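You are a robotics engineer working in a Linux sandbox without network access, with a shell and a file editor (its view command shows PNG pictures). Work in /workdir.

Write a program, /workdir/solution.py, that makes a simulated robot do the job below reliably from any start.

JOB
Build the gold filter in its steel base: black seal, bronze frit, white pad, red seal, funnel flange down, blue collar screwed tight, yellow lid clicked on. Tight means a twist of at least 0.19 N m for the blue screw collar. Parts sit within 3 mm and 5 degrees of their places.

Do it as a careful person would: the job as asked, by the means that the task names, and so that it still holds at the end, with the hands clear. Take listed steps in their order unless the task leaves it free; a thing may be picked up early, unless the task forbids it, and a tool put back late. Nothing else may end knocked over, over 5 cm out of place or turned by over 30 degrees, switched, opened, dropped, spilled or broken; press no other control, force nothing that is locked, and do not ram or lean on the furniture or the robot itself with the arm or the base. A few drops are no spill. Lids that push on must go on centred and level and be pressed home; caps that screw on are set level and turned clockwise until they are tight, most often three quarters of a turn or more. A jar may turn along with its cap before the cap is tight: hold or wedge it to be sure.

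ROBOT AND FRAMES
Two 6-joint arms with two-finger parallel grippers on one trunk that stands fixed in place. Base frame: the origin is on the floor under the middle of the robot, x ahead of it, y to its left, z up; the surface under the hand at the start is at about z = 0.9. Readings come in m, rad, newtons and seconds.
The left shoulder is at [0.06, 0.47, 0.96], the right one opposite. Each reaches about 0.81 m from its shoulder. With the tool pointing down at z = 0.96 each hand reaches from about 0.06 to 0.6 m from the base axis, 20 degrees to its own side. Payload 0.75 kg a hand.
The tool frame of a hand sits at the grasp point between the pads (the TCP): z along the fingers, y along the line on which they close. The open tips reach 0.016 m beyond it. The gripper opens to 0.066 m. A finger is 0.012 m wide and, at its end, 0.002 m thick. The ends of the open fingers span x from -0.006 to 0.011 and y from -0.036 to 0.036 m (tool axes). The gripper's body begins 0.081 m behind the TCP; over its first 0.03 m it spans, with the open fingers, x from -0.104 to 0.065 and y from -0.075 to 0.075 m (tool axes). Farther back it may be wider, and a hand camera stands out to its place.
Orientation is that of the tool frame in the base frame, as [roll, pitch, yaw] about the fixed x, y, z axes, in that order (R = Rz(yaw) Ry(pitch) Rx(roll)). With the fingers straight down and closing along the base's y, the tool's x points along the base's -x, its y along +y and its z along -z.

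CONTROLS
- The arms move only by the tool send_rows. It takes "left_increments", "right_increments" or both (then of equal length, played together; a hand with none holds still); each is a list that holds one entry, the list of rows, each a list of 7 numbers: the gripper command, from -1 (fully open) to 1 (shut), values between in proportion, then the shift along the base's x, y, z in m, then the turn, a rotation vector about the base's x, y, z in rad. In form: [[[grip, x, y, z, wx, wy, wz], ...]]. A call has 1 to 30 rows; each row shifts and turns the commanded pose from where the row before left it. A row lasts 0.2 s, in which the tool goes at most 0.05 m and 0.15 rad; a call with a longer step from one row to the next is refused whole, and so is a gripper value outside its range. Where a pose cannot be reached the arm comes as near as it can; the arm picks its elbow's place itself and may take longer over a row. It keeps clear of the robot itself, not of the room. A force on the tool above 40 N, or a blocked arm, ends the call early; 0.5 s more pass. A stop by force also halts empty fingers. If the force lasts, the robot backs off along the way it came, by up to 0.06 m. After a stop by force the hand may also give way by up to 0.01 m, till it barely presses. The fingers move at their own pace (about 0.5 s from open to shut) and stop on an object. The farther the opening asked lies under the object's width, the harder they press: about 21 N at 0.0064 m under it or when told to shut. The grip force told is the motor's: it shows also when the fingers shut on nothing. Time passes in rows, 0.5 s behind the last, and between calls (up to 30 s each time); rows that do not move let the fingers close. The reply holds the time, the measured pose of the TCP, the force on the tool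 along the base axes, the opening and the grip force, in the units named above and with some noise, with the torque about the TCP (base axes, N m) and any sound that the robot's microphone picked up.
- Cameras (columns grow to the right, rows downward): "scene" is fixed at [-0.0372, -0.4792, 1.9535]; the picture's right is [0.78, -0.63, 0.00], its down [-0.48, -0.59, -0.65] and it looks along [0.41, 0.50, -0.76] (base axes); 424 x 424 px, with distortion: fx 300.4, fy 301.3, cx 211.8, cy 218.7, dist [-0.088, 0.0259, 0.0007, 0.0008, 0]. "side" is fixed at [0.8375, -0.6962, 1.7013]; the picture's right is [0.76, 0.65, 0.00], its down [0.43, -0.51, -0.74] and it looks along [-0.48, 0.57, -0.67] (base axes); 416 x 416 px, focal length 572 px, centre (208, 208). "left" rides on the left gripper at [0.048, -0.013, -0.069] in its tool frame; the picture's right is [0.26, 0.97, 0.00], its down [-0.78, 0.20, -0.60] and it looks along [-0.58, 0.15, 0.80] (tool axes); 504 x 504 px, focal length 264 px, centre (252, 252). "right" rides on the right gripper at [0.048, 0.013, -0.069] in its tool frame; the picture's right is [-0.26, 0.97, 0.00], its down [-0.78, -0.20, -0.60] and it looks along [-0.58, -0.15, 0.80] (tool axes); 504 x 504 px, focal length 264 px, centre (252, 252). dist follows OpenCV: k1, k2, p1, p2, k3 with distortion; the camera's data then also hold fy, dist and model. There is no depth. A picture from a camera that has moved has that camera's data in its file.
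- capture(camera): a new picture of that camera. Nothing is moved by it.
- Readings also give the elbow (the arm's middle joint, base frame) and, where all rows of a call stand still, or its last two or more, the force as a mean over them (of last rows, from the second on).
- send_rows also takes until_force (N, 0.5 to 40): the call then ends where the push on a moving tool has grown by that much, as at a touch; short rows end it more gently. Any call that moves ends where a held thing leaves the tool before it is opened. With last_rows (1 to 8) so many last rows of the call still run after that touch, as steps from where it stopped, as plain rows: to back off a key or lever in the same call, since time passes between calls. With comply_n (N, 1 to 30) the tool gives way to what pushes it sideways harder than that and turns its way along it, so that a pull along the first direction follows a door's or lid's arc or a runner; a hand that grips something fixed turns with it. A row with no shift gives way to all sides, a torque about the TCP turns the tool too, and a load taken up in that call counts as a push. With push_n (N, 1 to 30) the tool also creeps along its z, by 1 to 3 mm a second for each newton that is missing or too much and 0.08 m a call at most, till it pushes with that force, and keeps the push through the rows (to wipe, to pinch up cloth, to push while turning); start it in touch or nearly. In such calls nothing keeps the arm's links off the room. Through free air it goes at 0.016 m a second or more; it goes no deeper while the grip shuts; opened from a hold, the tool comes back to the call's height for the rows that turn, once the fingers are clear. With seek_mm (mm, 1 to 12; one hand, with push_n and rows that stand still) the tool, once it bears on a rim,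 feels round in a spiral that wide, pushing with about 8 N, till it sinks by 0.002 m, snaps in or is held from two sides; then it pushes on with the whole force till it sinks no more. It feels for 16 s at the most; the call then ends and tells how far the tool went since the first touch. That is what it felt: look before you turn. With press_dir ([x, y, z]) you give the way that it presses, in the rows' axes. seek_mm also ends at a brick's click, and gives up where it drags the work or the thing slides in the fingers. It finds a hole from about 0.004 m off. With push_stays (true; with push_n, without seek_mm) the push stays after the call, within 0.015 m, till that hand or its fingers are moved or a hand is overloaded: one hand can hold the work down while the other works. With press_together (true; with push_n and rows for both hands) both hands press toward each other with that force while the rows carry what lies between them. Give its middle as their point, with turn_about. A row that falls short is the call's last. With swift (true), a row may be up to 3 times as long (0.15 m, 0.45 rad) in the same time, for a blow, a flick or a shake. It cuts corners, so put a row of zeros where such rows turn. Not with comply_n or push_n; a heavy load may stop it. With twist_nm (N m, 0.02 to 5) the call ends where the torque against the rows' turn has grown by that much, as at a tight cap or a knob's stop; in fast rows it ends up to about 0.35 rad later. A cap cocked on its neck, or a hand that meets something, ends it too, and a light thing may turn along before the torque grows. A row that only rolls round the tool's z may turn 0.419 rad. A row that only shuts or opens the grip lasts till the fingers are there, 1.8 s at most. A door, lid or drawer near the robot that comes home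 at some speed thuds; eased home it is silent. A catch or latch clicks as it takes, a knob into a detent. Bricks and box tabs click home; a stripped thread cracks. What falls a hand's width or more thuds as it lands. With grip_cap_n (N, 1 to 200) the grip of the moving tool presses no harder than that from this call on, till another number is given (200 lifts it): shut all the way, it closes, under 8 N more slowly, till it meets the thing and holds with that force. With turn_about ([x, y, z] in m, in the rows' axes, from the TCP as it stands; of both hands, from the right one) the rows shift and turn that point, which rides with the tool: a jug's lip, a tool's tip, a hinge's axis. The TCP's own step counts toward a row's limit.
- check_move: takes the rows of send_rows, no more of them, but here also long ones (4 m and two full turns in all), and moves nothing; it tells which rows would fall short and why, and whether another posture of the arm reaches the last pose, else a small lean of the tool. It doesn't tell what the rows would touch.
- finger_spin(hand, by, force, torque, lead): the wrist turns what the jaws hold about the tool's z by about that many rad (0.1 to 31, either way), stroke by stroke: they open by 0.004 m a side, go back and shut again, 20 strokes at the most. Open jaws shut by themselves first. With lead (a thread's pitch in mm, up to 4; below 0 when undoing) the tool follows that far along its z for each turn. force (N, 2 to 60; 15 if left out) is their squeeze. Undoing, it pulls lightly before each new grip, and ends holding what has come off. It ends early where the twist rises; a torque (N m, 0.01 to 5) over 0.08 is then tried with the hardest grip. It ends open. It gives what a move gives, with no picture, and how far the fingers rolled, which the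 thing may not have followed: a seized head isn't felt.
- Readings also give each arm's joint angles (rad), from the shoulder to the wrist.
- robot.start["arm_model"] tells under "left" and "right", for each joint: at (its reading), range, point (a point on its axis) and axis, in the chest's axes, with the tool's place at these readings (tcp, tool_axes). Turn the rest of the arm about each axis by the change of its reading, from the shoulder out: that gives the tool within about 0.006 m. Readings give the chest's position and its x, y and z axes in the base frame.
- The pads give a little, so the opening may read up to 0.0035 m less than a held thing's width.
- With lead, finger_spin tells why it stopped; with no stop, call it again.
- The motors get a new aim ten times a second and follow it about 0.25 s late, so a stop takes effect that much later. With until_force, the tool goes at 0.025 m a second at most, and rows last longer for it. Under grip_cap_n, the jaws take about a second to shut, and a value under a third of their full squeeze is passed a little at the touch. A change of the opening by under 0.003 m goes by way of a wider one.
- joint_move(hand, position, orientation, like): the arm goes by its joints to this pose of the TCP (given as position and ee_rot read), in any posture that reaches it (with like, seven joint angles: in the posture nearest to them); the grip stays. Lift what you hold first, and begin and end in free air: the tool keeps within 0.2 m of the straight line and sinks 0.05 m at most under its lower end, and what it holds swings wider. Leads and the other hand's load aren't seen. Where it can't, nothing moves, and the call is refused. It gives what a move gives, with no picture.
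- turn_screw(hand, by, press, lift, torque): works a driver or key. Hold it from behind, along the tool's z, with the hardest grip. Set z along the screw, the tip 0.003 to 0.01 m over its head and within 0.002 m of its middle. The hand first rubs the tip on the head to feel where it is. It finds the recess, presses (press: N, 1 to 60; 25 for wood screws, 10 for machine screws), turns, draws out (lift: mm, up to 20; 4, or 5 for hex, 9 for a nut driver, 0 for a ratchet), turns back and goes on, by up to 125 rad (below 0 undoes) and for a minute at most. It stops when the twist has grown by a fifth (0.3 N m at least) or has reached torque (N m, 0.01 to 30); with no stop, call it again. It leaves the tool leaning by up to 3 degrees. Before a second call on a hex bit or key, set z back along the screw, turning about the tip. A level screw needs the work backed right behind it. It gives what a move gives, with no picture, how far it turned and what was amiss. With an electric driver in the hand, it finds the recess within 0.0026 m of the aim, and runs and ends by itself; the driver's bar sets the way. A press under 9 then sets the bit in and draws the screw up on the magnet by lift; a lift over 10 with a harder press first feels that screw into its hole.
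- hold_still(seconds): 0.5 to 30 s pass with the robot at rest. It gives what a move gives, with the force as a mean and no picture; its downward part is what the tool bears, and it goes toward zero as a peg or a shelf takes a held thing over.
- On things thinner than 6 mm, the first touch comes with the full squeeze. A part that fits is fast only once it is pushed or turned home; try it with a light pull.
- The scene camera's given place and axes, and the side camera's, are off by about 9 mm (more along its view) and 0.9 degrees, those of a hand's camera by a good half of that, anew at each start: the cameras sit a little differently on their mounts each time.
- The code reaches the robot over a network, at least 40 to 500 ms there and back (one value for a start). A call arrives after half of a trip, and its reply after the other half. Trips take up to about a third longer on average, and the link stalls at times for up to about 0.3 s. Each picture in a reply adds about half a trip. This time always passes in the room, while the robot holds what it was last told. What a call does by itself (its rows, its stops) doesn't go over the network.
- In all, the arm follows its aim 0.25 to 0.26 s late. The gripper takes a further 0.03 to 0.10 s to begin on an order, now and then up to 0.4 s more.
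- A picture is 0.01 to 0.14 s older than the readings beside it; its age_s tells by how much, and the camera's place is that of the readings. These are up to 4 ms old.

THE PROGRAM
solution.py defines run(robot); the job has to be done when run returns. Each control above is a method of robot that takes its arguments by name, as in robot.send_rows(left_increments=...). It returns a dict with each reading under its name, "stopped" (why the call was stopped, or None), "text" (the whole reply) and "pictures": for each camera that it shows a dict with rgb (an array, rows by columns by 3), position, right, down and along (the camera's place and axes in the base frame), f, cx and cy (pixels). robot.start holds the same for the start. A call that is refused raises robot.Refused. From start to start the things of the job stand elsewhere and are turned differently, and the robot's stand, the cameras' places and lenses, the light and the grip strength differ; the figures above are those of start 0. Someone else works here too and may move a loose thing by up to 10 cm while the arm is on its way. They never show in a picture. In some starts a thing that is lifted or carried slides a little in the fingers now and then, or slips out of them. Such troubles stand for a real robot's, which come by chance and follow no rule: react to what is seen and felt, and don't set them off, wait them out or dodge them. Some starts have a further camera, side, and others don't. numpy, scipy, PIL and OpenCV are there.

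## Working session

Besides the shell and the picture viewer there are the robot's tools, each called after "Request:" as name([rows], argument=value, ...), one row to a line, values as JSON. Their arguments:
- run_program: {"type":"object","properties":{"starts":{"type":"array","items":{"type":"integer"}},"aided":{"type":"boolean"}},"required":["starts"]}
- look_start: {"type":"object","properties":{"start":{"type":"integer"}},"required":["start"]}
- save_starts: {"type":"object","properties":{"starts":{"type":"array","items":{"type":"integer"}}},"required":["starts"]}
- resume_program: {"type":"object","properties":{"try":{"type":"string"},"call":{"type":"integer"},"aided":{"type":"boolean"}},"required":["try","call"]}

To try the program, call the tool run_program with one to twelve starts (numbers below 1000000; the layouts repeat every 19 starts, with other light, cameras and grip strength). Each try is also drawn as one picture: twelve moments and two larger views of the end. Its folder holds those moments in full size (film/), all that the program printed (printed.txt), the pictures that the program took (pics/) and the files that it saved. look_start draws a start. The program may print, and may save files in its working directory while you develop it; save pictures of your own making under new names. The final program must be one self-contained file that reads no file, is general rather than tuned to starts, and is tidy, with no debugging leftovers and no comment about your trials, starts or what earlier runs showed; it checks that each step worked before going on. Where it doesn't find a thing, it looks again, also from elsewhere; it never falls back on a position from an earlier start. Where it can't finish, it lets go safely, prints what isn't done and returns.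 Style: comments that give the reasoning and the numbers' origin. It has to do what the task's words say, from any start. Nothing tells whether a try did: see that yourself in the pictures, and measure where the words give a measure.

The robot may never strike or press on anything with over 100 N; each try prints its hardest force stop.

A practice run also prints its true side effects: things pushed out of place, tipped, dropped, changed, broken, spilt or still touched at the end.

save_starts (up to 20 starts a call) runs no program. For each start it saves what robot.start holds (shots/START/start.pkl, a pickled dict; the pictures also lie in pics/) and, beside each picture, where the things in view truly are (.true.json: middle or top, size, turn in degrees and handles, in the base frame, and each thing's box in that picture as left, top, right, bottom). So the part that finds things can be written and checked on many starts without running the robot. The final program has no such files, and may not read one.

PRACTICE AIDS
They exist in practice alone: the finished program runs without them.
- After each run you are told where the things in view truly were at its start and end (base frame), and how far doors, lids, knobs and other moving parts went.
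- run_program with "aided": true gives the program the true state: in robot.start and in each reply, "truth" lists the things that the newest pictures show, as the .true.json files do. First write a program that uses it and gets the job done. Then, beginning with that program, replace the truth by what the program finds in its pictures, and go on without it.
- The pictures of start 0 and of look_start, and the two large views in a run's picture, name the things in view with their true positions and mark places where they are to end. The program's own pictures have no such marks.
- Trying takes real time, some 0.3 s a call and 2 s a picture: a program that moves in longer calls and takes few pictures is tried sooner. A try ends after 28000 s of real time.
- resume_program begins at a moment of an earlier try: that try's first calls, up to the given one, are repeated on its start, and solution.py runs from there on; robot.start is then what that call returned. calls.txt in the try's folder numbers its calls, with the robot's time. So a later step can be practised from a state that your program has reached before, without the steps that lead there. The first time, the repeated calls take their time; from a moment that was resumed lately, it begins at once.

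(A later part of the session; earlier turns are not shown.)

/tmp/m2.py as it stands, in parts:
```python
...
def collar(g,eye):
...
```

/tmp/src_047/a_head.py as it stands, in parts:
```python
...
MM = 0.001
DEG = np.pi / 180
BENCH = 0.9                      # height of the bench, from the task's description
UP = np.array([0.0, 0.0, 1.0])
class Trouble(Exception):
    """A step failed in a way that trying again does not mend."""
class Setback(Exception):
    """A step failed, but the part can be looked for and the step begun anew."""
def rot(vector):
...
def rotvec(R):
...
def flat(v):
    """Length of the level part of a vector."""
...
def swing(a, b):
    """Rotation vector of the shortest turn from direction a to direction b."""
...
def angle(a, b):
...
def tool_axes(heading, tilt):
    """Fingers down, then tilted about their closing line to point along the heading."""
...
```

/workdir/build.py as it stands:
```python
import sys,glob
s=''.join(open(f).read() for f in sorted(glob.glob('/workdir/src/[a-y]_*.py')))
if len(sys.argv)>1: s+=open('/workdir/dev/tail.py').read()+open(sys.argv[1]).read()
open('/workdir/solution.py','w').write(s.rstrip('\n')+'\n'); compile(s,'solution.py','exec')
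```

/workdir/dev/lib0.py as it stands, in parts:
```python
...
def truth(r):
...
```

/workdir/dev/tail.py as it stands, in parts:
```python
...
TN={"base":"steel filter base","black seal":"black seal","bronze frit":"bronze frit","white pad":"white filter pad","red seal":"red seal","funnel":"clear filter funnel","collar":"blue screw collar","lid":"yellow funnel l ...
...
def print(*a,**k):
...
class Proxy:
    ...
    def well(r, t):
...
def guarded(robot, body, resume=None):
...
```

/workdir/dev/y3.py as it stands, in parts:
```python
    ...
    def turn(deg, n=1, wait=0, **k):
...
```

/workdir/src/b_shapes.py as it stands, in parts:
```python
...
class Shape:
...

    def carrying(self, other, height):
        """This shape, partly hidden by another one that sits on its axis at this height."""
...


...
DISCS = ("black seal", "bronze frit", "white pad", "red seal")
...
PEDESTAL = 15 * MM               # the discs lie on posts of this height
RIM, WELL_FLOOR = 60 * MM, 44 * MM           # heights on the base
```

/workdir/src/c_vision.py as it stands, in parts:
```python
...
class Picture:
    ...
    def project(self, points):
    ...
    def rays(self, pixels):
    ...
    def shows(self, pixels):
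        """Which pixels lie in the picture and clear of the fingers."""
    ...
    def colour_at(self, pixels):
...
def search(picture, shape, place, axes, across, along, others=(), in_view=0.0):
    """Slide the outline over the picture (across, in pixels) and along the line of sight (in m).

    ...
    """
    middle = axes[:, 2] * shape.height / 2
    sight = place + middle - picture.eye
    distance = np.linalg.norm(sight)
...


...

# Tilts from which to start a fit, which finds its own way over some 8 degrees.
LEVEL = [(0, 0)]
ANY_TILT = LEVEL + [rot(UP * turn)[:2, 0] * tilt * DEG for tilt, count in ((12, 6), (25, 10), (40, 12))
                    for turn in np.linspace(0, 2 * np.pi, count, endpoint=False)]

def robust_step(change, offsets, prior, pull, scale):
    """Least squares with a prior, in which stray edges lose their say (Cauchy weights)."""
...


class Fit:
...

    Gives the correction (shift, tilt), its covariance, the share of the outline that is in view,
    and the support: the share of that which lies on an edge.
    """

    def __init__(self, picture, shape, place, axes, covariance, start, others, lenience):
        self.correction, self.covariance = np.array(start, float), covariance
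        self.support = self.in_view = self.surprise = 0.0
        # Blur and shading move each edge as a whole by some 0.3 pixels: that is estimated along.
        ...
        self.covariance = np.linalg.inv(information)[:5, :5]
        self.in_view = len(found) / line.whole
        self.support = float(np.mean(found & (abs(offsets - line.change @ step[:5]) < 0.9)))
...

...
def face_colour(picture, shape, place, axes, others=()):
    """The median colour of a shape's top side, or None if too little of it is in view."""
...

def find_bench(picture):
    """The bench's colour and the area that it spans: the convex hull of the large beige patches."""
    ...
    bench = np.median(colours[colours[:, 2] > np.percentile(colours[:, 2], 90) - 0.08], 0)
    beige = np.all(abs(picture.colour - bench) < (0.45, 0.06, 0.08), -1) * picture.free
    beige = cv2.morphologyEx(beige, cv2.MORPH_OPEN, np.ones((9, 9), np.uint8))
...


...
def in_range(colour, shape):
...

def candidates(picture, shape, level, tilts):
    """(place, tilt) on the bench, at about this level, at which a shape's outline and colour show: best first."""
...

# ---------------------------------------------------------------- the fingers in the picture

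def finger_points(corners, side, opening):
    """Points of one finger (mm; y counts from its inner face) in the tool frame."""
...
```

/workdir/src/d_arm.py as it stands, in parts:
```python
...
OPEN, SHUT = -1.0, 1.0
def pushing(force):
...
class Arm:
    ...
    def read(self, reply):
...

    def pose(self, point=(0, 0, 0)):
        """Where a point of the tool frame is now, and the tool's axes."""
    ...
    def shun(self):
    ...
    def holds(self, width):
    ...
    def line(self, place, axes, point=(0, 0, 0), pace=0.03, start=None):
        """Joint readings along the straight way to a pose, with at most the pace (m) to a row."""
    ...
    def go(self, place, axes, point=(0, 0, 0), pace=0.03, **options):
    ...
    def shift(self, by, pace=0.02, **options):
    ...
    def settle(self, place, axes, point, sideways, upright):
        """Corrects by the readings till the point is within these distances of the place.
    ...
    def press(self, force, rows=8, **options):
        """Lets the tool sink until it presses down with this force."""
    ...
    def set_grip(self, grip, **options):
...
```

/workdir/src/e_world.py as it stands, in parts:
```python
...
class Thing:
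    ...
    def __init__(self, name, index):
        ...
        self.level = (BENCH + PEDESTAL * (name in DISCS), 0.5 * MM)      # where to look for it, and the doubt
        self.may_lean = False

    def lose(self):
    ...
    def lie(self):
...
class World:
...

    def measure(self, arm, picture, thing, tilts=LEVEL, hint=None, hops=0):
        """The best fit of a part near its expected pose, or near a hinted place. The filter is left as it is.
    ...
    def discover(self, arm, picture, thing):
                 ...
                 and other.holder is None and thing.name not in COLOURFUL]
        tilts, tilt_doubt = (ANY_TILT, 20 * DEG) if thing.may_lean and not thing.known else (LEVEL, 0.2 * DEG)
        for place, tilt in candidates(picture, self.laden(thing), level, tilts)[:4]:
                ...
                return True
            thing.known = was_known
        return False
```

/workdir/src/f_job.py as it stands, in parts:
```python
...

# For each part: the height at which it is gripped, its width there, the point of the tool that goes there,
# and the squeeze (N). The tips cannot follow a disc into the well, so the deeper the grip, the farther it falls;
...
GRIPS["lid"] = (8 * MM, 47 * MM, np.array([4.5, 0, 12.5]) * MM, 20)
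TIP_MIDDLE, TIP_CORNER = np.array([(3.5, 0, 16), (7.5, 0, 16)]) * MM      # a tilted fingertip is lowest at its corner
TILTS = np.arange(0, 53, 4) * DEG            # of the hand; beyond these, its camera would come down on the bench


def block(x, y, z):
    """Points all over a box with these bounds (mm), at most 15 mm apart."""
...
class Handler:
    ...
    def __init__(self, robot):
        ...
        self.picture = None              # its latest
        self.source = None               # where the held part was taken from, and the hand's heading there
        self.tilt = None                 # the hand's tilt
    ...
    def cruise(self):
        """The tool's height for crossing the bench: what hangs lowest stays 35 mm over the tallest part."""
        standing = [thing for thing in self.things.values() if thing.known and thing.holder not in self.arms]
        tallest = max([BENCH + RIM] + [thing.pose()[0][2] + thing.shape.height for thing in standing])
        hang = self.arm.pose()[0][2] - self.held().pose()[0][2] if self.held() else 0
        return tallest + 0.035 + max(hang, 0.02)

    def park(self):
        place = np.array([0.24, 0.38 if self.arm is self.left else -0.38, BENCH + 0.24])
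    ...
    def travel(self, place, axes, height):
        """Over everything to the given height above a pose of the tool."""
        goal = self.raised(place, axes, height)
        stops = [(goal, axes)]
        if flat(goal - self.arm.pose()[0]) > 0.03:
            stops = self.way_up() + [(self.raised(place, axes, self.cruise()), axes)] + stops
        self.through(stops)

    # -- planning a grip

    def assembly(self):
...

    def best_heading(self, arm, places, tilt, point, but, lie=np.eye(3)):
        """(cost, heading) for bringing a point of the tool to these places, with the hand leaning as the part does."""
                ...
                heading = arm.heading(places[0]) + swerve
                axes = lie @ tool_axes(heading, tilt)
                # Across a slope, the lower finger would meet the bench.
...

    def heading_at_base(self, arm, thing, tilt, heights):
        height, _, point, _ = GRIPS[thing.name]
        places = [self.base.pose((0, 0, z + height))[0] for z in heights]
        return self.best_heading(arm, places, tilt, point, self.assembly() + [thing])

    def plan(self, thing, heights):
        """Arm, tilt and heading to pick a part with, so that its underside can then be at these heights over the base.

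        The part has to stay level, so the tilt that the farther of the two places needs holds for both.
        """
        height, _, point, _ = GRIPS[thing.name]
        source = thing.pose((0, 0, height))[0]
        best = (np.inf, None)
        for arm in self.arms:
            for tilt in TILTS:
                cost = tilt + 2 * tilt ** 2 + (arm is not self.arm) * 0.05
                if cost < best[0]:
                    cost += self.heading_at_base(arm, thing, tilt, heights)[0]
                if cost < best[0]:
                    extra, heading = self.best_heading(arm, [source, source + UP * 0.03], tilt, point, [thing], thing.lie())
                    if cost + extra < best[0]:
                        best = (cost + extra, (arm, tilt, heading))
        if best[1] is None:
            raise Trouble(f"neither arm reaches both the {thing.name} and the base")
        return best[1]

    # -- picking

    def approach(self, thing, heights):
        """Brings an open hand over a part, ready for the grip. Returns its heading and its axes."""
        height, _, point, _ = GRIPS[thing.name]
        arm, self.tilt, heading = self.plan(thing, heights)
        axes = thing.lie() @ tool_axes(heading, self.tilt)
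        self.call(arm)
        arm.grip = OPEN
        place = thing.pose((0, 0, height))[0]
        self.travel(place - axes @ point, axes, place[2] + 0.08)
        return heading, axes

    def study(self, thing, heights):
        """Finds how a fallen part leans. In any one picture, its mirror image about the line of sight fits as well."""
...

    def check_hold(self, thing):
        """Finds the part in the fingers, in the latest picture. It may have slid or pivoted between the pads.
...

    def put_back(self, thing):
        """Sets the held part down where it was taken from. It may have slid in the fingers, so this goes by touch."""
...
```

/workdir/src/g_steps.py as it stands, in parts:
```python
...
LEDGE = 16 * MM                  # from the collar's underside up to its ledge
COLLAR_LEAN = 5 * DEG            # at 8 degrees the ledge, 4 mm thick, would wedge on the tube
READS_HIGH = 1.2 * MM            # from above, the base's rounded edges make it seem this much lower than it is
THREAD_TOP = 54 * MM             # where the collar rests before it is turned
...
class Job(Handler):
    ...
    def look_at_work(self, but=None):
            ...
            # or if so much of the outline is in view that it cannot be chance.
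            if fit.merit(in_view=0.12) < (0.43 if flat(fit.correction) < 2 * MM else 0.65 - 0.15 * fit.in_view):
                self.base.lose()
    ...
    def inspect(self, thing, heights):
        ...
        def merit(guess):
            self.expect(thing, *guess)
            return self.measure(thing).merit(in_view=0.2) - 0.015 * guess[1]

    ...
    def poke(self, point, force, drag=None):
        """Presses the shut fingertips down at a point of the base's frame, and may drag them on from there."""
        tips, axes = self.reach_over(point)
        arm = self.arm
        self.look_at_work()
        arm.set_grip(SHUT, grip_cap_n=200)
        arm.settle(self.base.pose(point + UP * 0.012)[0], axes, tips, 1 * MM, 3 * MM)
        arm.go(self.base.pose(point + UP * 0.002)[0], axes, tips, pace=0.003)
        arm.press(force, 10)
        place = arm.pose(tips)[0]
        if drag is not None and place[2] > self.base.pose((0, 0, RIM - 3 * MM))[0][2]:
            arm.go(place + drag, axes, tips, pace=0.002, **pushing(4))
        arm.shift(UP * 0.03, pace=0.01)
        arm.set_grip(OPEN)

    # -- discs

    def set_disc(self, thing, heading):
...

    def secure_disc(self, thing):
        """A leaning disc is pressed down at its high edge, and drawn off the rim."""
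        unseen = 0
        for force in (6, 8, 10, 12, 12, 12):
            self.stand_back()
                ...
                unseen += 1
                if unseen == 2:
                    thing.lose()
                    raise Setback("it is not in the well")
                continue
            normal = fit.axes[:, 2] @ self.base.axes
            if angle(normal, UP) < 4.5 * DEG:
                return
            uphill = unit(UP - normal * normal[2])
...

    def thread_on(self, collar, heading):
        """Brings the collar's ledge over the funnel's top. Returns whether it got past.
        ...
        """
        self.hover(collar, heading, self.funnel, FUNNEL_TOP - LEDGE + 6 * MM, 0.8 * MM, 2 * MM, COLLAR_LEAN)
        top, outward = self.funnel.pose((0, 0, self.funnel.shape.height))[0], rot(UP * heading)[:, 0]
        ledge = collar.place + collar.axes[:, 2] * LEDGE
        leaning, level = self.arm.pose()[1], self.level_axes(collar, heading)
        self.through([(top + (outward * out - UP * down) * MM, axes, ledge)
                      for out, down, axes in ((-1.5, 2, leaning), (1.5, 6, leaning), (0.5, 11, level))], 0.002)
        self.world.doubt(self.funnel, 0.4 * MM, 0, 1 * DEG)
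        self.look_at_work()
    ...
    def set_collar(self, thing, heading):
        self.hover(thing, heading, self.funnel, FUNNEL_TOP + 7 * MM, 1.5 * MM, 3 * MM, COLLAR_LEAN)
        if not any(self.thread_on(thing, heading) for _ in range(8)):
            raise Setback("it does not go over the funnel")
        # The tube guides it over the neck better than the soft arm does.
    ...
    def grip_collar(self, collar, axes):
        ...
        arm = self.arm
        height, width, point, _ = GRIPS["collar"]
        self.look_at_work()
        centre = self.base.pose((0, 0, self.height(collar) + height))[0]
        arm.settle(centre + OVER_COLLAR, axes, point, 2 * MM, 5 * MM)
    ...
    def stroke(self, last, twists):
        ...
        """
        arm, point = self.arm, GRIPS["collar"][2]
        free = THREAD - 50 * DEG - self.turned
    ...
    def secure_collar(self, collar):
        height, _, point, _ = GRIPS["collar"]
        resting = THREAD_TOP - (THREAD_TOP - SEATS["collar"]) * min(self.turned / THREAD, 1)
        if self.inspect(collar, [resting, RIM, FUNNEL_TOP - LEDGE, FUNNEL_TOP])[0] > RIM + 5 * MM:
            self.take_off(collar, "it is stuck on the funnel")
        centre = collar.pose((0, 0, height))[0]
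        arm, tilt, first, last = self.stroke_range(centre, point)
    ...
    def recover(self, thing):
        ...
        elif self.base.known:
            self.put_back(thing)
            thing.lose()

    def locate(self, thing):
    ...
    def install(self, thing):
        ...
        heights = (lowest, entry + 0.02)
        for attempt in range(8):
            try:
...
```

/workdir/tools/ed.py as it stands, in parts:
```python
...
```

View /workdir/view/a.png

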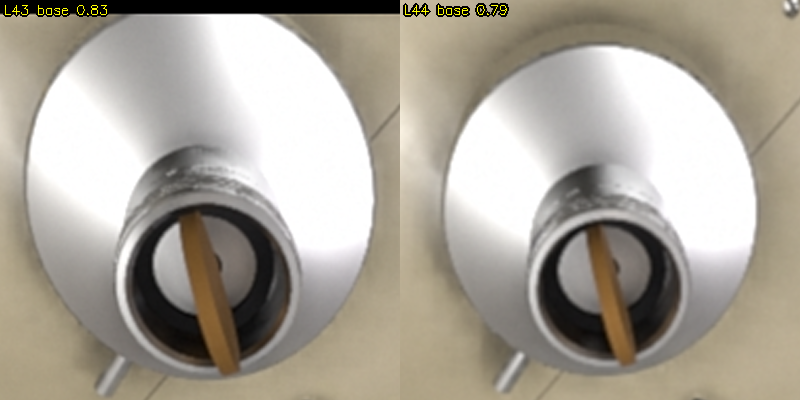

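```bash
cd /workdir; cat > /tmp/e3.py <<'E'
exec(open('/workdir/tools/ed.py').read())
def between(f,a,b,new):
    s=open(f).read(); i=s.index(a); j=s.index(b,i) if b else len(s); open(f,'w').write(s[:i]+new+s[j:])
# shapes
sub(B,'''    def carrying(self, other, height):''','''    def to_middle(self, axes):
        """From the middle of its underside to its very middle."""
        return axes[:, 2] * self.height / 2

    def sag(self, axes):
        """How far its lowest point lies under its middle."""
        return abs(axes[2, 2]) * self.height / 2 + flat(axes[:, 2]) * self.radius

    def carrying(self, other, height):''')
# vision
sub(V,'    middle = axes[:, 2] * shape.height / 2\n','    middle = shape.to_middle(axes)\n')
between(V,'# Tilts from which to start a fit','def robust_step','''def all_round(tilt, count):
    return [rot(rot(UP * turn)[:, 0] * tilt * DEG) for turn in np.linspace(0, 2 * np.pi, count, endpoint=False)]


# The axes of a part for each way in which it may lie. A fit finds its own way over the 8 degrees or so between them.
UPRIGHT = [np.eye(3)]
LEANING = UPRIGHT + all_round(12, 6) + all_round(25, 10) + all_round(40, 12)
ANY_WAY = LEANING + all_round(90, 24) + [axes * (1, -1, -1) for axes in LEANING]


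def restful(axes):
    """Whether a part can lie like this with nothing to lean on."""
    return max(abs(axes[2, 2]), flat(axes[:, 2])) > np.cos(6 * DEG)


''')
sub(V,'''    Gives the correction (shift, tilt), its covariance, the share of the outline that is in view,
    and the support: the share of that which lies on an edge.''','''    Gives the correction (shift, tilt), its covariance, the count and the share of the outline's points that are in view,
    and the support: the share of those that lie on an edge.''')
sub(V,'self.support = self.in_view = self.surprise = 0.0','self.support = self.count = self.in_view = self.surprise = 0.0')
sub(V,'self.in_view = len(found) / line.whole','self.count, self.in_view = len(found), len(found) / line.whole')
between(V,'def candidates(','\n\n# ---------------------------------------------------------------- the fingers','''def candidates(picture, shape, level, lies):
    """(place, axes) on the bench, at about this level, at which a shape's outline and colour show: best first."""
    def on_ray(ray, axes):
        return picture.eye + ray * (level + shape.sag(axes) - picture.eye[2]) / ray[2]

    def best_of(starts, *reach, in_view):
        return max(((*search(picture, shape, middle - shape.to_middle(axes), axes, *reach, in_view=in_view), axes)
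                    for middle, axes in starts), key=lambda pose: pose[0])

    bench, area = find_bench(picture)
    likeness = shape.likeness * (1 if lies is UPRIGHT else 0.75)     # what leans on something is partly hidden by it
    coloured = in_range(picture.colour - bench, shape) * picture.free * area
    tile = 36
    found = []
    for v in range(tile // 2, picture.size, tile):
        for u in range(tile // 2, picture.size, tile):
            ray = picture.rays((u, v))
            if ray[2] > -0.4:
                continue
            distance = np.linalg.norm(on_ray(ray, np.eye(3)) - picture.eye)
            size = shape.radius * picture.f / distance
            w = int(size) + tile // 2
            if coloured[max(v - w, 0):v + w, max(u - w, 0):u + w].sum() < 0.4 * size ** 2:
                continue
            # An arm that has seen nothing yet may misjudge the distance by a tenth.
            score, place, axes = best_of([(on_ray(ray, axes), axes) for axes in lies if restful(axes)],
                                         tile // 2 + 1, 0.1 * distance, in_view=0.5)
            if score < 0.6 * likeness:
                continue
            middle = place + shape.to_middle(axes)
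            score, place, axes = best_of([(middle, axes) for axes in lies], 4, 0.05 * distance, in_view=0.7)
            colour = face_colour(picture, shape, place, axes)
            foot = np.clip(picture.project(place), 0, picture.size - 1).astype(int)
            if score > likeness and colour is not None and in_range(colour - bench, shape) and area[foot[1], foot[0]]:
                found.append((score, place, axes))
    return [pose for _, *pose in sorted(found, key=lambda item: -item[0])]
''')
# world
between(W,'        self.may_lean = False\n','    def pose(self','''        self.lies = UPRIGHT              # the ways in which it may lie

    def lose(self):
        """Forgets the part's place. It may now lie on the bench or on something low, and any way if it has fallen."""
        if self.holder is not None or self.shape.height < self.shape.radius:
            self.lies = LEANING if self.name in DISCS else ANY_WAY       # a disc's two sides are alike
        self.holder, self.known = None, False
        self.level = (BENCH + PEDESTAL / 2 * (self.name in DISCS), 8 * MM)

    def upset(self):
        """Whether the part lies on its side or upside down."""
        return self.pose()[1][2, 2] < 0.5

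    def lean(self):
        """The turn from standing upright to how the part leans; none if it is upset."""
        return rot(swing(UP, self.pose()[1][:, 2]) * (not self.upset()))

    def middle(self):
        return self.pose(UP * self.shape.height / 2)[0]

''')
sub(W,'tilts=LEVEL, hint=None, hops=0','tilts=((0, 0),), hint=None, hops=0')
between(W,'        tilts, tilt_doubt = (ANY_TILT','            thing.known = was_known','''        shape, was_known = self.laden(thing), thing.known
        lies = UPRIGHT if was_known else thing.lies
        for place, axes in candidates(picture, shape, level, lies)[:4]:
            ray = place + shape.to_middle(axes) - picture.eye
            if thing is not self.base and self.in_line_with_work(picture.eye, picture.eye + ray):
                continue
            lying = picture.eye + ray * (level + shape.sag(axes) - picture.eye[2]) / ray[2] - shape.to_middle(axes)
            if any(flat(lying - other.place) < 0.8 * (shape.radius + other.shape.radius) for other in taken):
                continue
            if not was_known:
                self.put(thing, lying, axes, 0.01, level_doubt, (0.2 if lies is UPRIGHT else 10) * DEG)
            if self.track(arm, picture, thing, 0.7, hint=place):
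                return True
''')
# handler
between(J,'# For each part: the height','TIP_MIDDLE, TIP_CORNER =','''# Each part is gripped at its middle: its width there, and the point of the tool that goes there.
# The tips cannot follow a disc into the well, so the deeper the grip, the farther it falls; 6.5 mm from the tips
# leaves it room to slide. Beside the lid they reach down to 2.5 mm over the bench.
GRIPS = {name: (37 * MM, np.array([3.5, 0, 9.5]) * MM) for name in DISCS}
GRIPS["funnel"] = (40 * MM, np.array([3.5, 0, 10]) * MM)
GRIPS["collar"] = (57 * MM, np.array([3.5, 0, 11]) * MM)
GRIPS["lid"] = (47 * MM, np.array([4.5, 0, 12.5]) * MM)
SQUEEZE = 20                     # N: firm, and within what the weakest gripper gives
''')
sub(J,"self.source = None               # where the held part was taken from, and the hand's heading there","self.source = None               # where the held part's middle was, and the hand's axes there")
sub(J,'''        """Over everything to the given height above a pose of the tool."""
        goal = self.raised(place, axes, height)
        stops = [(goal, axes)]
        if flat(goal - self.arm.pose()[0]) > 0.03:
''','''        """Over everything to the given height above a pose of the tool."""
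        if np.linalg.norm(rotvec(axes @ self.arm.pose()[1].T)) > 85 * DEG:
            # The shortest way of so wide a turn may lead the wrist past its limits.
            plain = tool_axes(self.arm.heading(place), 0)
            self.through(self.way_up() + [(self.raised(place, plain, self.cruise()), plain)])
        goal = self.raised(place, axes, height)
        stops = [(goal, axes)]
        if flat(goal - self.arm.pose()[0]) > 0.03:
''')
sub(J,'''        """The tool's height for crossing the bench: what hangs lowest stays 35 mm over the tallest part."""
        standing = [thing for thing in self.things.values() if thing.known and thing.holder not in self.arms]
        tallest = max([BENCH + RIM] + [thing.pose()[0][2] + thing.shape.height for thing in standing])
        hang = self.arm.pose()[0][2] - self.held().pose()[0][2] if self.held() else 0
        return tallest + 0.035 + max(hang, 0.02)
''','''        """The tool's height for crossing the bench: what hangs lowest stays 35 mm over the tallest part."""
        standing = [thing for thing in self.things.values() if thing.known and thing.holder not in self.arms]
        tallest = max([BENCH + RIM] + [thing.middle()[2] + thing.shape.sag(thing.pose()[1]) for thing in standing])
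        held = self.held()
        hang = self.arm.pose()[0][2] - held.middle()[2] + held.shape.sag(held.pose()[1]) if held else 0
        return tallest + 0.035 + max(hang, 0.02)
''')
sub(J,'point, but, lie=np.eye(3)):','point, but, lean=np.eye(3)):')
sub(J,'axes = lie @ tool_axes(heading, tilt)','axes = lean @ tool_axes(heading, tilt)')
between(J,'    def heading_at_base(','    def check_hold(','''    def heading_at_base(self, arm, thing, tilt, heights):
        places = [self.base.pose((0, 0, z + thing.shape.height / 2))[0] for z in heights]
        return self.best_heading(arm, places, tilt, GRIPS[thing.name][1], self.assembly() + [thing])

    def plan(self, thing, heights):
        """Arm, tilt and heading to pick a part with, so that its underside can then be at these heights over the base.

        The part has to stay level, so the tilt that the farther of the two places needs holds for both.
        """
        places = [thing.middle(), thing.middle() + UP * 0.03]
        best = (np.inf, None)
        for arm in self.arms:
            for tilt in TILTS:
                cost = tilt + 2 * tilt ** 2 + (arm is not self.arm) * 0.05
                if cost < best[0]:
                    cost += self.heading_at_base(arm, thing, tilt, heights)[0]
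                if cost < best[0]:
                    extra, heading = self.best_heading(arm, places, tilt, GRIPS[thing.name][1], [thing], thing.lean())
                    if cost + extra < best[0]:
                        best = (cost + extra, (arm, tilt, heading))
        if best[1] is None:
            raise Trouble(f"neither arm reaches both the {thing.name} and the base")
        return best[1]

    # -- picking

    def approach(self, thing, arm, axes):
        """Brings an open hand over a part, ready for a grip with these axes."""
        self.call(arm)
        arm.grip = OPEN
        self.travel(thing.middle() - axes @ GRIPS[thing.name][1], axes, thing.middle()[2] + 0.08)

    def planned_grip(self, thing, heights):
        arm, self.tilt, heading = self.plan(thing, heights)
        return arm, thing.lean() @ tool_axes(heading, self.tilt)

    def study(self, thing, heights):
        """Finds how a fallen part lies. In any one picture, its mirror image about the line of sight fits as well."""
        def suppose(axes):
            self.world.put(thing, middle - thing.shape.to_middle(axes), axes, 5 * MM, 5 * MM, 10 * DEG)
            return self.measure(thing)

        def merit(axes):
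            fit = suppose(axes)
            elsewhere = np.mean([search(picture, thing.shape, fit.place, fit.axes, 10, 0.015)[0] for picture in pictures])
            # An upside-down lid has all the edges of an upright one and as many again, so their number counts too.
            return fit.merit() + elsewhere + 0.1 * restful(fit.axes) + 0.3 * np.log(1 + fit.count)

        pictures = [self.picture]
        thing.place, thing.axes = thing.middle() - UP * thing.shape.height / 2, np.eye(3)
        for _ in range(2):
            self.approach(thing, *self.planned_grip(thing, heights))
            self.look()
            middle = thing.middle()
            self.world.accept(self.arm, self.picture, suppose(max(thing.lies, key=merit)))
            pictures.append(self.picture)
        thing.lies = UPRIGHT

    def pick(self, thing, heights):
        """Takes a part up, with a grip that can bring it to these heights over the base."""
        if thing.lies is not UPRIGHT:
            self.study(thing, heights)
        if thing.upset():
            self.turn_over(thing)
            raise Setback("it had to be turned over")
        self.take(thing, *self.planned_grip(thing, heights))

    def take(self, thing, arm, axes):
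        """Grips a part with the hand set like this, and lifts it."""
        def target():
            if not self.look(thing)[0]:
                thing.lose()
                raise Setback("it is not where it was")
            return thing.middle()

        width, point = GRIPS[thing.name]
        self.approach(thing, arm, axes)
        top = UP * thing.shape.sag(thing.axes)
        self.world.doubt(thing, 1 * MM, 0.3 * MM, 0.2 * DEG)
        arm.go(target() + top + UP * 0.02, axes, point, pace=0.02)
        place = target()
        fallen = (thing.name in DISCS and abs(thing.place[2] - BENCH - PEDESTAL) > 4 * MM
                  and angle(thing.axes[:, 2], UP) < 15 * DEG)
        if fallen:
            point = TIP_CORNER
        arm.settle(place + top + UP * 0.012, axes, point, 1.5 * MM, 5 * MM)
        arm.go(place, axes, point, pace=0.008)
        for _ in range(4):
            place = target()
            miss = place - arm.pose(point)[0]
            if flat(miss) < 1.2 * MM and abs(miss[2]) < (1.0 if thing.name in DISCS else 2.0) * MM:
                break
            arm.settle(place, axes, point, 1.0 * MM, 0.9 * MM)
        if fallen:
            # Off its post, a disc leaves no room under it: the tips have to rest on what it lies on.
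            arm.press(2, 2)
        self.source = (place, axes)
        arm.set_grip(SHUT, grip_cap_n=SQUEEZE)
        if not arm.holds(width):
            thing.lose()
            raise Setback("the fingers missed it")
        arm.width = width
        # The fingers draw the part into their middle.
        at, turned = arm.pose()
        drawn = turned[:, 1] * ((place - at) @ turned[:, 1])
        self.world.put(thing, thing.place - drawn, thing.axes, 1 * MM, 1 * MM, 3 * DEG, arm)
        arm.shift(UP * 0.025, pace=0.008)
        self.look()
        self.check_hold(thing)

''')
between(J,'    def put_back(self, thing):',None,'''    def set_down(self, thing, place, axes):
        """Sets the held part down with its middle here. It may have slid in the fingers, so the last of it goes by touch."""
        tool = place - axes @ (thing.place + thing.shape.to_middle(thing.axes))
        self.travel(tool, axes, tool[2] + 0.025)
        self.arm.go(tool + UP * 0.008, axes, pace=0.008)
        self.arm.press(2)
        self.arm.set_grip(OPEN)
        thing.lose()

    # -- righting a part

    def free_spots(self):
        """Places before the right arm with 50 mm of bare bench all round, the nearest to its shoulder first."""
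        self.view_from(-0.2, 10)
        self.take_stock(self.arm.capture())
        grid = np.insert(np.mgrid[0.25:0.55:0.03, -0.4:0.05:0.03].reshape(2, -1).T, 2, BENCH, 1)
        patch = np.array([rot(UP * turn)[:, 0] * r for turn in np.arange(0, 360, 15) * DEG for r in (0.02, 0.035, 0.05)])
        pixels = self.picture.project(grid[:, None] + patch)
        bare = self.picture.shows(pixels) & like_bench(self.picture.colour_at(pixels), find_bench(self.picture)[0])
        return sorted(grid[bare.mean(1) > 0.95], key=lambda spot: flat(spot - self.right.shoulder))

    def plan_turn(self, thing, spots):
        """Arm and axes for the grip on an upset part, and the place and the axes for setting it down.

        Between a hand that is tilted forward and one that is tilted back, the part makes a quarter turn. Where the arm
        cannot make that grip, the part is only brought to a place and a heading where the right arm can.
        """
        def choices(arm):
            return arm.heading(thing.middle()) + np.arange(-120, 121, 20) * DEG

        def cost(arm, place, heading, tilt):
            swerve = angle(rot(UP * heading)[:, 0], rot(UP * arm.heading(place))[:, 0])
            if swerve > 125 * DEG:
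                return np.inf
            return swerve / 4 + self.strain(arm, [place, place + UP * 0.03], tool_axes(heading, tilt), point, [thing])

        def towards_foot(axes):
            return np.arctan2(-axes[1, 2], -axes[0, 2])

        point, upside_down = GRIPS[thing.name][1], thing.axes[2, 2] < -0.5
        forward = TURNING_TILTS[upside_down]
        for first, last in ((forward, forward - 90 * DEG), (0, 0), (30 * DEG, 30 * DEG), (forward, forward)):
            for arm in self.arms:
                headings = (choices(arm) if upside_down else
                            towards_foot(thing.axes) + np.array([0] if last < 0 else [0, np.pi]))
                spent, heading = min((cost(arm, thing.middle(), heading, first), heading) for heading in headings)
                grip = tool_axes(heading, first)
                best = (np.inf, None)
                for spot in spots if np.isfinite(spent) else ():
                    for heading in choices(arm):
                        after = tool_axes(heading, last) @ grip.T @ thing.axes
                        place = spot + UP * thing.shape.sag(after)
                        spent = cost(arm, place, heading, last)
                        if spent < best[0] and after[2, 2] < 0.5:
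                            spent += cost(self.right, place, towards_foot(after) if after[2, 2] > -0.5 else heading,
                                          TURNING_TILTS[after[2, 2] < -0.5])
                        if spent < best[0]:
                            best = (spent, (arm, grip, place, tool_axes(heading, last)))
                if best[1] is not None:
                    return best[1]
        raise Trouble(f"the {thing.name} cannot be set upright")

    def turn_over(self, thing):
        """One step towards setting a part upright. It may rock or roll when let go, so it is then looked for anew."""
        arm, grip, place, axes = self.plan_turn(thing, self.free_spots())
        self.take(thing, arm, grip)
        self.set_down(thing, place, axes)
''')
sub(J,'''def block(x, y, z):''','''def block(x, y, z):''')
sub(J,'''TILTS = np.arange(0, 53, 4) * DEG            # of the hand; beyond these, its camera would come down on the bench
''','''TILTS = np.arange(0, 53, 4) * DEG            # of the hand; beyond these, its camera would come down on the bench
# The tilt to begin a quarter turn with, by whether the part is upside down: the hand stays 10 mm over the bench at both ends.
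TURNING_TILTS = {True: 46 * DEG, False: 54 * DEG}
''')
sub(V,'''def find_bench(picture):''','''def like_bench(colour, bench):
    return np.all(abs(colour - bench) < (0.45, 0.06, 0.08), -1)


def find_bench(picture):''')
sub(V,'beige = np.all(abs(picture.colour - bench) < (0.45, 0.06, 0.08), -1) * picture.free','beige = like_bench(picture.colour, bench) * picture.free')
# steps
sub(G,'''COLLAR_LEAN = 5 * DEG            # at 8 degrees the ledge, 4 mm thick, would wedge on the tube
''','''# Ways of the collar's ledge over the funnel's top, as stops (mm outward, mm down, degrees of lean). They differ by what
# the estimates may be off. At 8 degrees the ledge, 4 mm thick, would wedge on the tube, so the lean is given up on the way.
THREADINGS = [[(-2.5, 0, 10), (1.5, 0.5, 10), (1.5, 3.5, 5), (1, 7, 1), (0.5, 11, 0)],
              [(-1.5, 2, 5), (1.5, 6, 5), (0.5, 11, 0)],
              [(-2, 0, 8), (2.5, 0.5, 8), (2, 5, 4), (0.5, 11, 0)]]
''')
sub(G,'''        if flat(fit.correction)''' if 0 else 'def thread_on(self, collar, heading):','def thread_on(self, collar, heading, stops):')
sub(G,'0.8 * MM, 2 * MM, COLLAR_LEAN)','0.8 * MM, 2 * MM, stops[0][2] * DEG)')
sub(G,'''        leaning, level = self.arm.pose()[1], self.level_axes(collar, heading)
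        self.through([(top + (outward * out - UP * down) * MM, axes, ledge)
                      for out, down, axes in ((-1.5, 2, leaning), (1.5, 6, leaning), (0.5, 11, level))], 0.002)
''','''        level = self.level_axes(collar, heading)
        self.through([(top + (outward * out - UP * down) * MM, level @ rot([0, -lean * DEG, 0]), ledge)
                      for out, down, lean in stops], 0.002)
''')
sub(G,'''1.5 * MM, 3 * MM, COLLAR_LEAN)
        if not any(self.thread_on(thing, heading) for _ in range(8)):
''','''1.5 * MM, 3 * MM, 5 * DEG)
        if not any(self.thread_on(thing, heading, stops) for stops in THREADINGS * 3):
            self.arm.shun()
            self.hover(thing, heading, self.funnel, FUNNEL_TOP + 7 * MM, 3 * MM, 3 * MM)
''')
sub(G,'return self.measure(thing).merit(in_view=0.2) - 0.015 * guess[1]','return self.measure(thing, hops=3 * guess[1]).merit(in_view=0.2) - 0.015 * guess[1]')
sub(G,'''        """Presses the shut fingertips down at a point of the base's frame, and may drag them on from there."""
        tips, axes = self.reach_over(point)
        arm = self.arm
        self.look_at_work()
        arm.set_grip(SHUT, grip_cap_n=200)
        arm.settle(self.base.pose(point + UP * 0.012)[0], axes, tips, 1 * MM, 3 * MM)
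        arm.go(self.base.pose(point + UP * 0.002)[0], axes, tips, pace=0.003)
        arm.press(force, 10)
        place = arm.pose(tips)[0]
        if drag is not None and place[2] > self.base.pose((0, 0, RIM - 3 * MM))[0][2]:
            arm.go(place + drag, axes, tips, pace=0.002, **pushing(4))
''','''        """Presses the shut fingertips down at a point of the base's frame, and may drag them on from there.

        With no force, they stay 2 mm over the point and move through the air.
        """
        tips, axes = self.reach_over(point)
        arm = self.arm
        self.look_at_work()
        arm.set_grip(SHUT, grip_cap_n=200)
        arm.settle(self.base.pose(point + UP * 0.012)[0], axes, tips, 1 * MM, 3 * MM)
        arm.go(self.base.pose(point + UP * 0.002)[0], axes, tips, pace=0.003)
        if force:
            arm.press(force, 10)
        place = arm.pose(tips)[0]
        if drag is not None and place[2] > self.base.pose((0, 0, RIM - 3 * MM))[0][2]:
            arm.go(place + drag, axes, tips, pace=0.002, **(pushing(4) if force else {}))
''')
sub(G,'''        for force in (6, 8, 10, 12, 12, 12):''','''        for force in (6, 8, 10, 12, 12, 12, 12):''')
sub(G,'''                if unseen == 2:
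                    thing.lose()
                    raise Setback("it is not in the well")
                continue
''','''                if unseen == 2:
                    self.topple()
                if unseen == 3:
                    thing.lose()
                    raise Setback("it is not in the well")
                continue
''')
sub(G,'''    def secure_disc(self, thing):''','''    def topple(self):
        """A disc that stands on its edge in the well shows too little to be fitted, but a sweep over the rim lays it down.

        It most likely slipped from one finger first, so the first sweep is along their closing line.
        """
        across = rot(UP * (self.facing() + self.searches * 60 * DEG))[:, 1]
        self.poke(UP * (RIM + 6 * MM) + (across * 27 * MM) @ self.base.axes, 0, drag=across * -45 * MM)

    def secure_disc(self, thing):''')
sub(G,'''        height, width, point, _ = GRIPS["collar"]
        self.look_at_work()
        centre = self.base.pose((0, 0, self.height(collar) + height))[0]''','''        width, point = GRIPS["collar"]
        self.look_at_work()
        centre = self.base.pose((0, 0, self.height(collar) + collar.shape.height / 2))[0]''')
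sub(G,'GRIPS["collar"][2]','GRIPS["collar"][1]')
sub(G,'''        height, _, point, _ = GRIPS["collar"]
        resting''','''        resting''')
sub(G,'centre = collar.pose((0, 0, height))[0]','centre, point = collar.middle(), GRIPS["collar"][1]')
sub(G,'''            self.put_back(thing)
            thing.lose()
''','''            self.set_down(thing, *self.source)
''')
sub(G,'for attempt in range(8):','for attempt in range(12):')
sub(G,'''                self.put_back(thing)
''','''                try:
                    self.set_down(thing, *self.source)
                except Setback:
                    self.arm.press(2, 30)        # then straight down, onto whatever is under it
''')
E
python /tmp/e3.py && python build.py && grep -n "LEVEL\|ANY_TILT\|may_lean\|put_back\|\.lie()\|COLLAR_LEAN" src/*.py; awk 'length>125{print FILENAME": "FNR}' src/*.py
```

```text
src/f_job.py: 20
```

```bash
cd /workdir; python - <<'E'
exec(open('/workdir/tools/ed.py').read())
sub(J,"# The tilt to begin a quarter turn with, by whether the part is upside down: the hand stays 10 mm over the bench at both ends.","# The tilt at which a quarter turn begins, by whether the part is upside down: at both ends the hand clears the bench.")
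E
cat > dev/up.py <<'E'
NAMES = ['lid', 'collar', 'funnel']
def run(robot):
    "staged upsets: each part is dropped from a steeply tilted hand, then righted"
    def body(job, px):
        rng = np.random.default_rng(int(robot.start['pictures']['left']['rgb'].sum()))
        job.survey()
        def tr(t):
            tt = px.truth.get(TN[t.name]); return tt and (tt['centre'], tt['tilt'])
        st, pt = job.study, job.plan_turn
        def study(t, hs):
            st(t, hs); print(' STUDY', t.name, round(angle(t.axes[:, 2], UP) / DEG), tr(t), 'call', px.n)
        def plan_turn(t, spots):
            r = pt(t, spots); d = lambda a: (round(np.arctan2(-a[0, 1], a[1, 1]) / DEG), round(angle(a[:, 2], -UP) / DEG))
            print(' TURN', len(spots), r[0].side, d(r[1]), r[2].round(2), d(r[3])); return r
        job.study, job.plan_turn = study, plan_turn
        for n in NAMES:
            t = job.things[n]; hs = (WAYS_IN[n][0], WAYS_IN[n][1] + 0.02)
            try:
                job.locate(t); job.pick(t, hs); arm = job.arm
                at = t.middle(); h = arm.heading(at); tilt = job.tilt + rng.uniform(85, 115) * DEG
                job.travel(at + UP * 0.13, tool_axes(h, 60 * DEG), 0)
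                try: arm.go(at + UP * (0.13 if tilt > 100 * DEG else 0.1), tool_axes(h, min(tilt, 125 * DEG)))
                except Setback as e: print(e)
                arm.set_grip(OPEN); t.lose(); arm.shift(UP * 0.03); arm.go(arm.pose()[0], tool_axes(h, 60 * DEG))
                px.capture(camera='scene'); print('DROP', n, at.round(2), tr(t))
            except (Setback, Trouble) as e: print('staging', n, e); continue
            for attempt in range(8):
                try:
                    if attempt: job.recover(t)
                    job.locate(t)
                    if t.holder is not None: t.lose(); raise Setback('not found')
                    job.pick(t, hs); print('OK', n, attempt, tr(t)); job.set_down(t, *job.source); job.locate(t); break
                except Setback as e: print(' ', n, e, 'call', px.n)
                except Trouble as e: print('TROUBLE', e); break
        job.finish()
    guarded(robot, body)
E
python build.py dev/up.py
```

```text
(no output)
```

Request:
run_program(starts=[207,83,29], aided=true)

```text
start 207: the program ran to its end; ended at 699 s after 296 calls; force stops 0; side effects: none; picture: runs/051_start207/film.png
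truly, at the start (base frame, m): steel filter base middle [0.393, 0.023, 0.93], turned -84.0 degrees; black seal middle [0.433, 0.133, 0.916], turned -77.0 degrees; bronze frit middle [0.503, 0.15, 0.917], turned -77.0 degrees; white filter pad middle [0.416, 0.203, 0.916], turned -77.0 degrees; red seal middle [0.486, 0.22, 0.916], turned -77.0 degrees; clear filter funnel middle [0.354, -0.117, 0.93], turned -66.0 degrees; blue screw collar middle [0.475, -0.285, 0.91], turned -139.0 degrees; yellow funnel lid middle [0.437, -0.162, 0.906], turned -76.0 degrees; disc rest middle [0.459, 0.176, 0.907], turned -77.0 degrees; hood light switch middle [0.509, 0.35, 1.3], turned to 14.0 degrees (shut -14.0, open 14.0); waste bottle cap middle [0.715, 0.115, 1.064], turned -90.0 degrees; waste bottle middle [0.715, 0.115, 0.986], turned -90.0 degrees
truly, at the end (base frame, m): steel filter base middle [0.393, 0.023, 0.93], turned -84.0 degrees; black seal middle [0.433, 0.133, 0.916], turned -77.0 degrees; bronze frit middle [0.503, 0.15, 0.917], turned -77.0 degrees; white filter pad middle [0.416, 0.203, 0.916], turned -77.0 degrees; red seal middle [0.486, 0.22, 0.916], turned -77.0 degrees; clear filter funnel middle [0.366, -0.398, 0.93], turned 74.0 degrees; blue screw collar middle [0.575, -0.235, 0.913], turned -138.0 degrees; yellow funnel lid middle [0.527, -0.09, 0.906], turned -108.0 degrees; hood light switch middle [0.509, 0.35, 1.3], turned to 14.0 degrees (shut -14.0, open 14.0); disc rest middle [0.459, 0.176, 0.907], turned -77.0 degrees
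truly, parts that move: hood light switch turns from -14 (shut) to 14 (open) degrees: 14 at the start, 14 to 14 on the way, 14 at the end; right waste cupboard door turns from 0 (shut) to 108 (open) degrees: 0 at the start, 0 to 0 on the way, 0 at the end
the right arm does not reach [ 0.44  -0.163  1.057]
DROP lid [ 0.44 -0.16  0.93] ([0.526, -0.091, 0.906], 0)
 STUDY lid 0 ([0.526, -0.091, 0.906], 0) call 34
OK lid 0 ([0.524, -0.094, 0.921], 1)
DROP collar [ 0.48 -0.29  0.93] ([0.576, -0.236, 0.913], 6)
 STUDY collar 6 ([0.576, -0.236, 0.913], 6) call 76
OK collar 0 ([0.577, -0.236, 0.933], 6)
DROP funnel [ 0.36 -0.11  0.95] ([0.45, -0.049, 0.921], 93)
 STUDY funnel 91 ([0.45, -0.049, 0.921], 93) call 134
 TURN 34 right (43, 30) [ 0.4  -0.4   0.92] (67, 30)
  funnel it had to be turned over call 156
 STUDY funnel 93 ([0.402, -0.402, 0.921], 93) call 164
 TURN 34 right (61, 0) [ 0.34 -0.25  0.92] (-69, 0)
  funnel it had to be turned over call 184
 STUDY funnel 88 ([0.338, -0.256, 0.921], 93) call 192
 TURN 31 right (-74, 54) [ 0.37 -0.19  0.93] (38, 36)
  funnel it is not where it was call 197
  funnel not found call 225
 STUDY funnel 92 ([0.338, -0.256, 0.921], 93) call 246
 TURN 26 right (110, 54) [ 0.37 -0.4   0.93] (17, 36)
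  funnel it had to be turned over call 269
 STUDY funnel 1 ([0.365, -0.398, 0.93], 0) call 277
OK funnel 5 ([0.363, -0.398, 0.954], 0)
cpu 262

start 83: the program ran to its end; ended at 392 s after 203 calls; force stops 0; side effects: none; picture: runs/051_start83/film.png
truly, at the start (base frame, m): steel filter base middle [0.437, -0.065, 0.93], turned 113.0 degrees; black seal middle [0.388, 0.127, 0.916], turned -88.0 degrees; bronze frit middle [0.46, 0.129, 0.917], turned -88.0 degrees; white filter pad middle [0.386, 0.198, 0.916], turned -88.0 degrees; red seal middle [0.458, 0.201, 0.916], turned -88.0 degrees; clear filter funnel middle [0.546, 0.146, 0.93], turned -91.0 degrees; blue screw collar middle [0.517, -0.246, 0.91], turned 58.0 degrees; yellow funnel lid middle [0.528, 0.055, 0.906], turned 75.0 degrees; disc rest middle [0.423, 0.164, 0.907], turned -88.0 degrees; hood light switch middle [0.559, 0.35, 1.3], turned to 14.0 degrees (shut -14.0, open 14.0)
truly, at the end (base frame, m): steel filter base middle [0.437, -0.065, 0.93], turned 113.0 degrees; black seal middle [0.388, 0.127, 0.916], turned -88.0 degrees; bronze frit middle [0.46, 0.129, 0.917], turned -88.0 degrees; white filter pad middle [0.386, 0.198, 0.916], turned -88.0 degrees; red seal middle [0.458, 0.201, 0.916], turned -88.0 degrees; clear filter funnel middle [0.616, 0.129, 0.924], turned 30.0 degrees; blue screw collar middle [0.54, -0.247, 0.91], turned 13.0 degrees; yellow funnel lid middle [0.461, -0.31, 0.906], turned -167.0 degrees; hood light switch middle [0.559, 0.35, 1.3], turned to 14.0 degrees (shut -14.0, open 14.0); disc rest middle [0.423, 0.164, 0.907], turned -88.0 degrees
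truly, parts that move: hood light switch turns from -14 (shut) to 14 (open) degrees: 14 at the start, 14 to 14 on the way, 14 at the end
the left arm does not reach [0.531 0.055 1.056]
DROP lid [0.53 0.06 0.93] ([0.508, 0.071, 0.906], 180)
 STUDY lid 180 ([0.508, 0.071, 0.906], 180) call 36
 TURN 3 right (30, 46) [ 0.37 -0.4   0.92] (10, 44)
  lid it had to be turned over call 59
 STUDY lid 91 ([0.372, -0.395, 0.924], 91) call 67
 TURN 3 right (9, 54) [ 0.46 -0.31  0.91] (33, 36)
  lid it had to be turned over call 93
 STUDY lid 0 ([0.462, -0.31, 0.906], 0) call 101
OK lid 2 ([0.461, -0.311, 0.929], 1)
DROP collar [ 0.52 -0.25  0.93] ([0.54, -0.247, 0.91], 0)
 STUDY collar 0 ([0.54, -0.247, 0.91], 0) call 148
OK collar 0 ([0.541, -0.248, 0.932], 0)
DROP funnel [0.55 0.15 0.95] ([0.616, 0.129, 0.924], 97)
 STUDY funnel 90 ([0.616, 0.129, 0.924], 97) call 197
TROUBLE the funnel cannot be set upright
cpu 99

start 29: the program ran to its end; ended at 1945 s after 662 calls; force stops 0; side effects: none; picture: runs/051_start29/film.png
truly, at the start (base frame, m): steel filter base middle [0.341, -0.081, 0.93], turned -80.0 degrees; black seal middle [0.365, 0.062, 0.916], turned -97.0 degrees; bronze frit middle [0.436, 0.053, 0.917], turned -97.0 degrees; white filter pad middle [0.374, 0.134, 0.916], turned -97.0 degrees; red seal middle [0.446, 0.124, 0.916], turned -97.0 degrees; clear filter funnel middle [0.281, -0.21, 0.93], turned -19.0 degrees; blue screw collar middle [0.312, -0.305, 0.91], turned 135.0 degrees; yellow funnel lid middle [0.41, -0.193, 0.906], turned -63.0 degrees; disc rest middle [0.405, 0.093, 0.907], turned -97.0 degrees; hood light switch middle [0.459, 0.25, 1.3], turned to 14.0 degrees (shut -14.0, open 14.0); waste bottle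 cap middle [0.665, 0.015, 1.064], turned -90.0 degrees; memory module middle [0.612, -0.345, 0.905], turned -85.0 degrees; waste bottle middle [0.665, 0.015, 0.986], turned -90.0 degrees; wash bottle middle [0.676, 0.125, 1.005], turned -30.0 degrees; intake tray middle [0.645, -0.35, 0.916], turned -86.0 degrees; memory module middle [0.646, -0.352, 0.905], turned -87.0 degrees
truly, at the end (base frame, m): steel filter base middle [0.341, -0.081, 0.93], turned -80.0 degrees; black seal middle [0.365, 0.062, 0.916], turned -97.0 degrees; bronze frit middle [0.436, 0.053, 0.917], turned -97.0 degrees; white filter pad middle [0.374, 0.134, 0.916], turned -97.0 degrees; red seal middle [0.446, 0.124, 0.916], turned -97.0 degrees; clear filter funnel middle [0.557, -0.155, 0.922], turned -97.0 degrees; blue screw collar middle [0.407, -0.381, 0.91], turned 152.0 degrees; yellow funnel lid middle [0.365, -0.219, 0.906], turned -41.0 degrees; hood light switch middle [0.459, 0.25, 1.3], turned to 14.0 degrees (shut -14.0, open 14.0); disc rest middle [0.405, 0.093, 0.907], turned -97.0 degrees
truly, parts that move: hood light switch turns from -14 (shut) to 14 (open) degrees: 14 at the start, 14 to 14 on the way, 14 at the end; right waste cupboard door turns from 0 (shut) to 108 (open) degrees: 0 at the start, 0 to 0 on the way, 0 at the end
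DROP lid [ 0.42 -0.19  0.93] ([0.36, -0.23, 0.906], 180)
 STUDY lid 180 ([0.36, -0.23, 0.906], 180) call 42
 TURN 15 right (158, 46) [ 0.43 -0.31  0.92] (58, 44)
  lid the hand is up against something call 56
 TURN 16 right (78, 46) [ 0.43 -0.31  0.92] (58, 44)
  lid it had to be turned over call 74
 STUDY lid 179 ([0.41, -0.329, 0.906], 180) call 82
 TURN 18 right (81, 46) [ 0.43 -0.25  0.92] (81, 44)
  lid it had to be turned over call 107
 STUDY lid 90 ([0.426, -0.25, 0.924], 91) call 115
 TURN 9 right (82, 0) [ 0.4  -0.19  0.92] (-50, 0)
  lid it is not where it was call 125
 STUDY lid 92 ([0.426, -0.25, 0.924], 91) call 133
 TURN 10 right (84, 54) [ 0.37 -0.22  0.91] (10, 36)
  lid it had to be turned over call 157
 STUDY lid 5 ([0.364, -0.217, 0.906], 0) call 165
OK lid 5 ([0.364, -0.217, 0.929], 2)
DROP collar [ 0.32 -0.31  0.94] ([0.289, -0.32, 0.91], 180)
 STUDY collar 180 ([0.289, -0.32, 0.91], 180) call 216
 TURN 16 right (33, 46) [ 0.37 -0.4   0.93] (13, 44)
  collar it had to be turned over call 240
 STUDY collar 90 ([0.364, -0.405, 0.929], 90) call 248
 TURN 14 right (13, 0) [ 0.34 -0.31  0.93] (-88, 0)
  collar it is not where it was call 258
 STUDY collar 90 ([0.364, -0.405, 0.929], 90) call 266
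 TURN 15 right (13, 0) [ 0.31 -0.34  0.93] (-88, 0)
  collar it is not where it was call 275
 STUDY collar 90 ([0.364, -0.405, 0.929], 90) call 283
 TURN 16 right (13, 0) [ 0.31 -0.34  0.93] (-88, 0)
  collar it is not where it was call 292
 STUDY collar 89 ([0.364, -0.405, 0.929], 90) call 300
 TURN 16 right (13, 54) [ 0.34 -0.31  0.91] (32, 36)
  collar it had to be turned over call 334
 STUDY collar 177 ([0.408, -0.38, 0.91], 0) call 342
 TURN 14 right (29, 46) [ 0.43 -0.28  0.93] (69, 44)
  collar it is not where it was call 347
 STUDY collar 0 ([0.408, -0.38, 0.91], 0) call 355
OK collar 6 ([0.407, -0.38, 0.932], 0)
DROP funnel [ 0.29 -0.21  0.96] ([0.557, -0.155, 0.922], 95)
  funnel not found call 421
  funnel not found call 456
 STUDY funnel 153 ([0.557, -0.155, 0.922], 95) call 490
 TURN 11 right (57, 46) [ 0.34 -0.31  0.93] (37, 44)
  funnel it is not where it was call 496
  funnel not found call 524
  funnel not found call 556
  funnel not found call 589
 STUDY funnel 166 ([0.557, -0.155, 0.922], 95) call 625
 TURN 11 right (57, 46) [ 0.34 -0.31  0.92] (37, 44)
  funnel it is not where it was call 631
  funnel not found call 659
cpu 929
```

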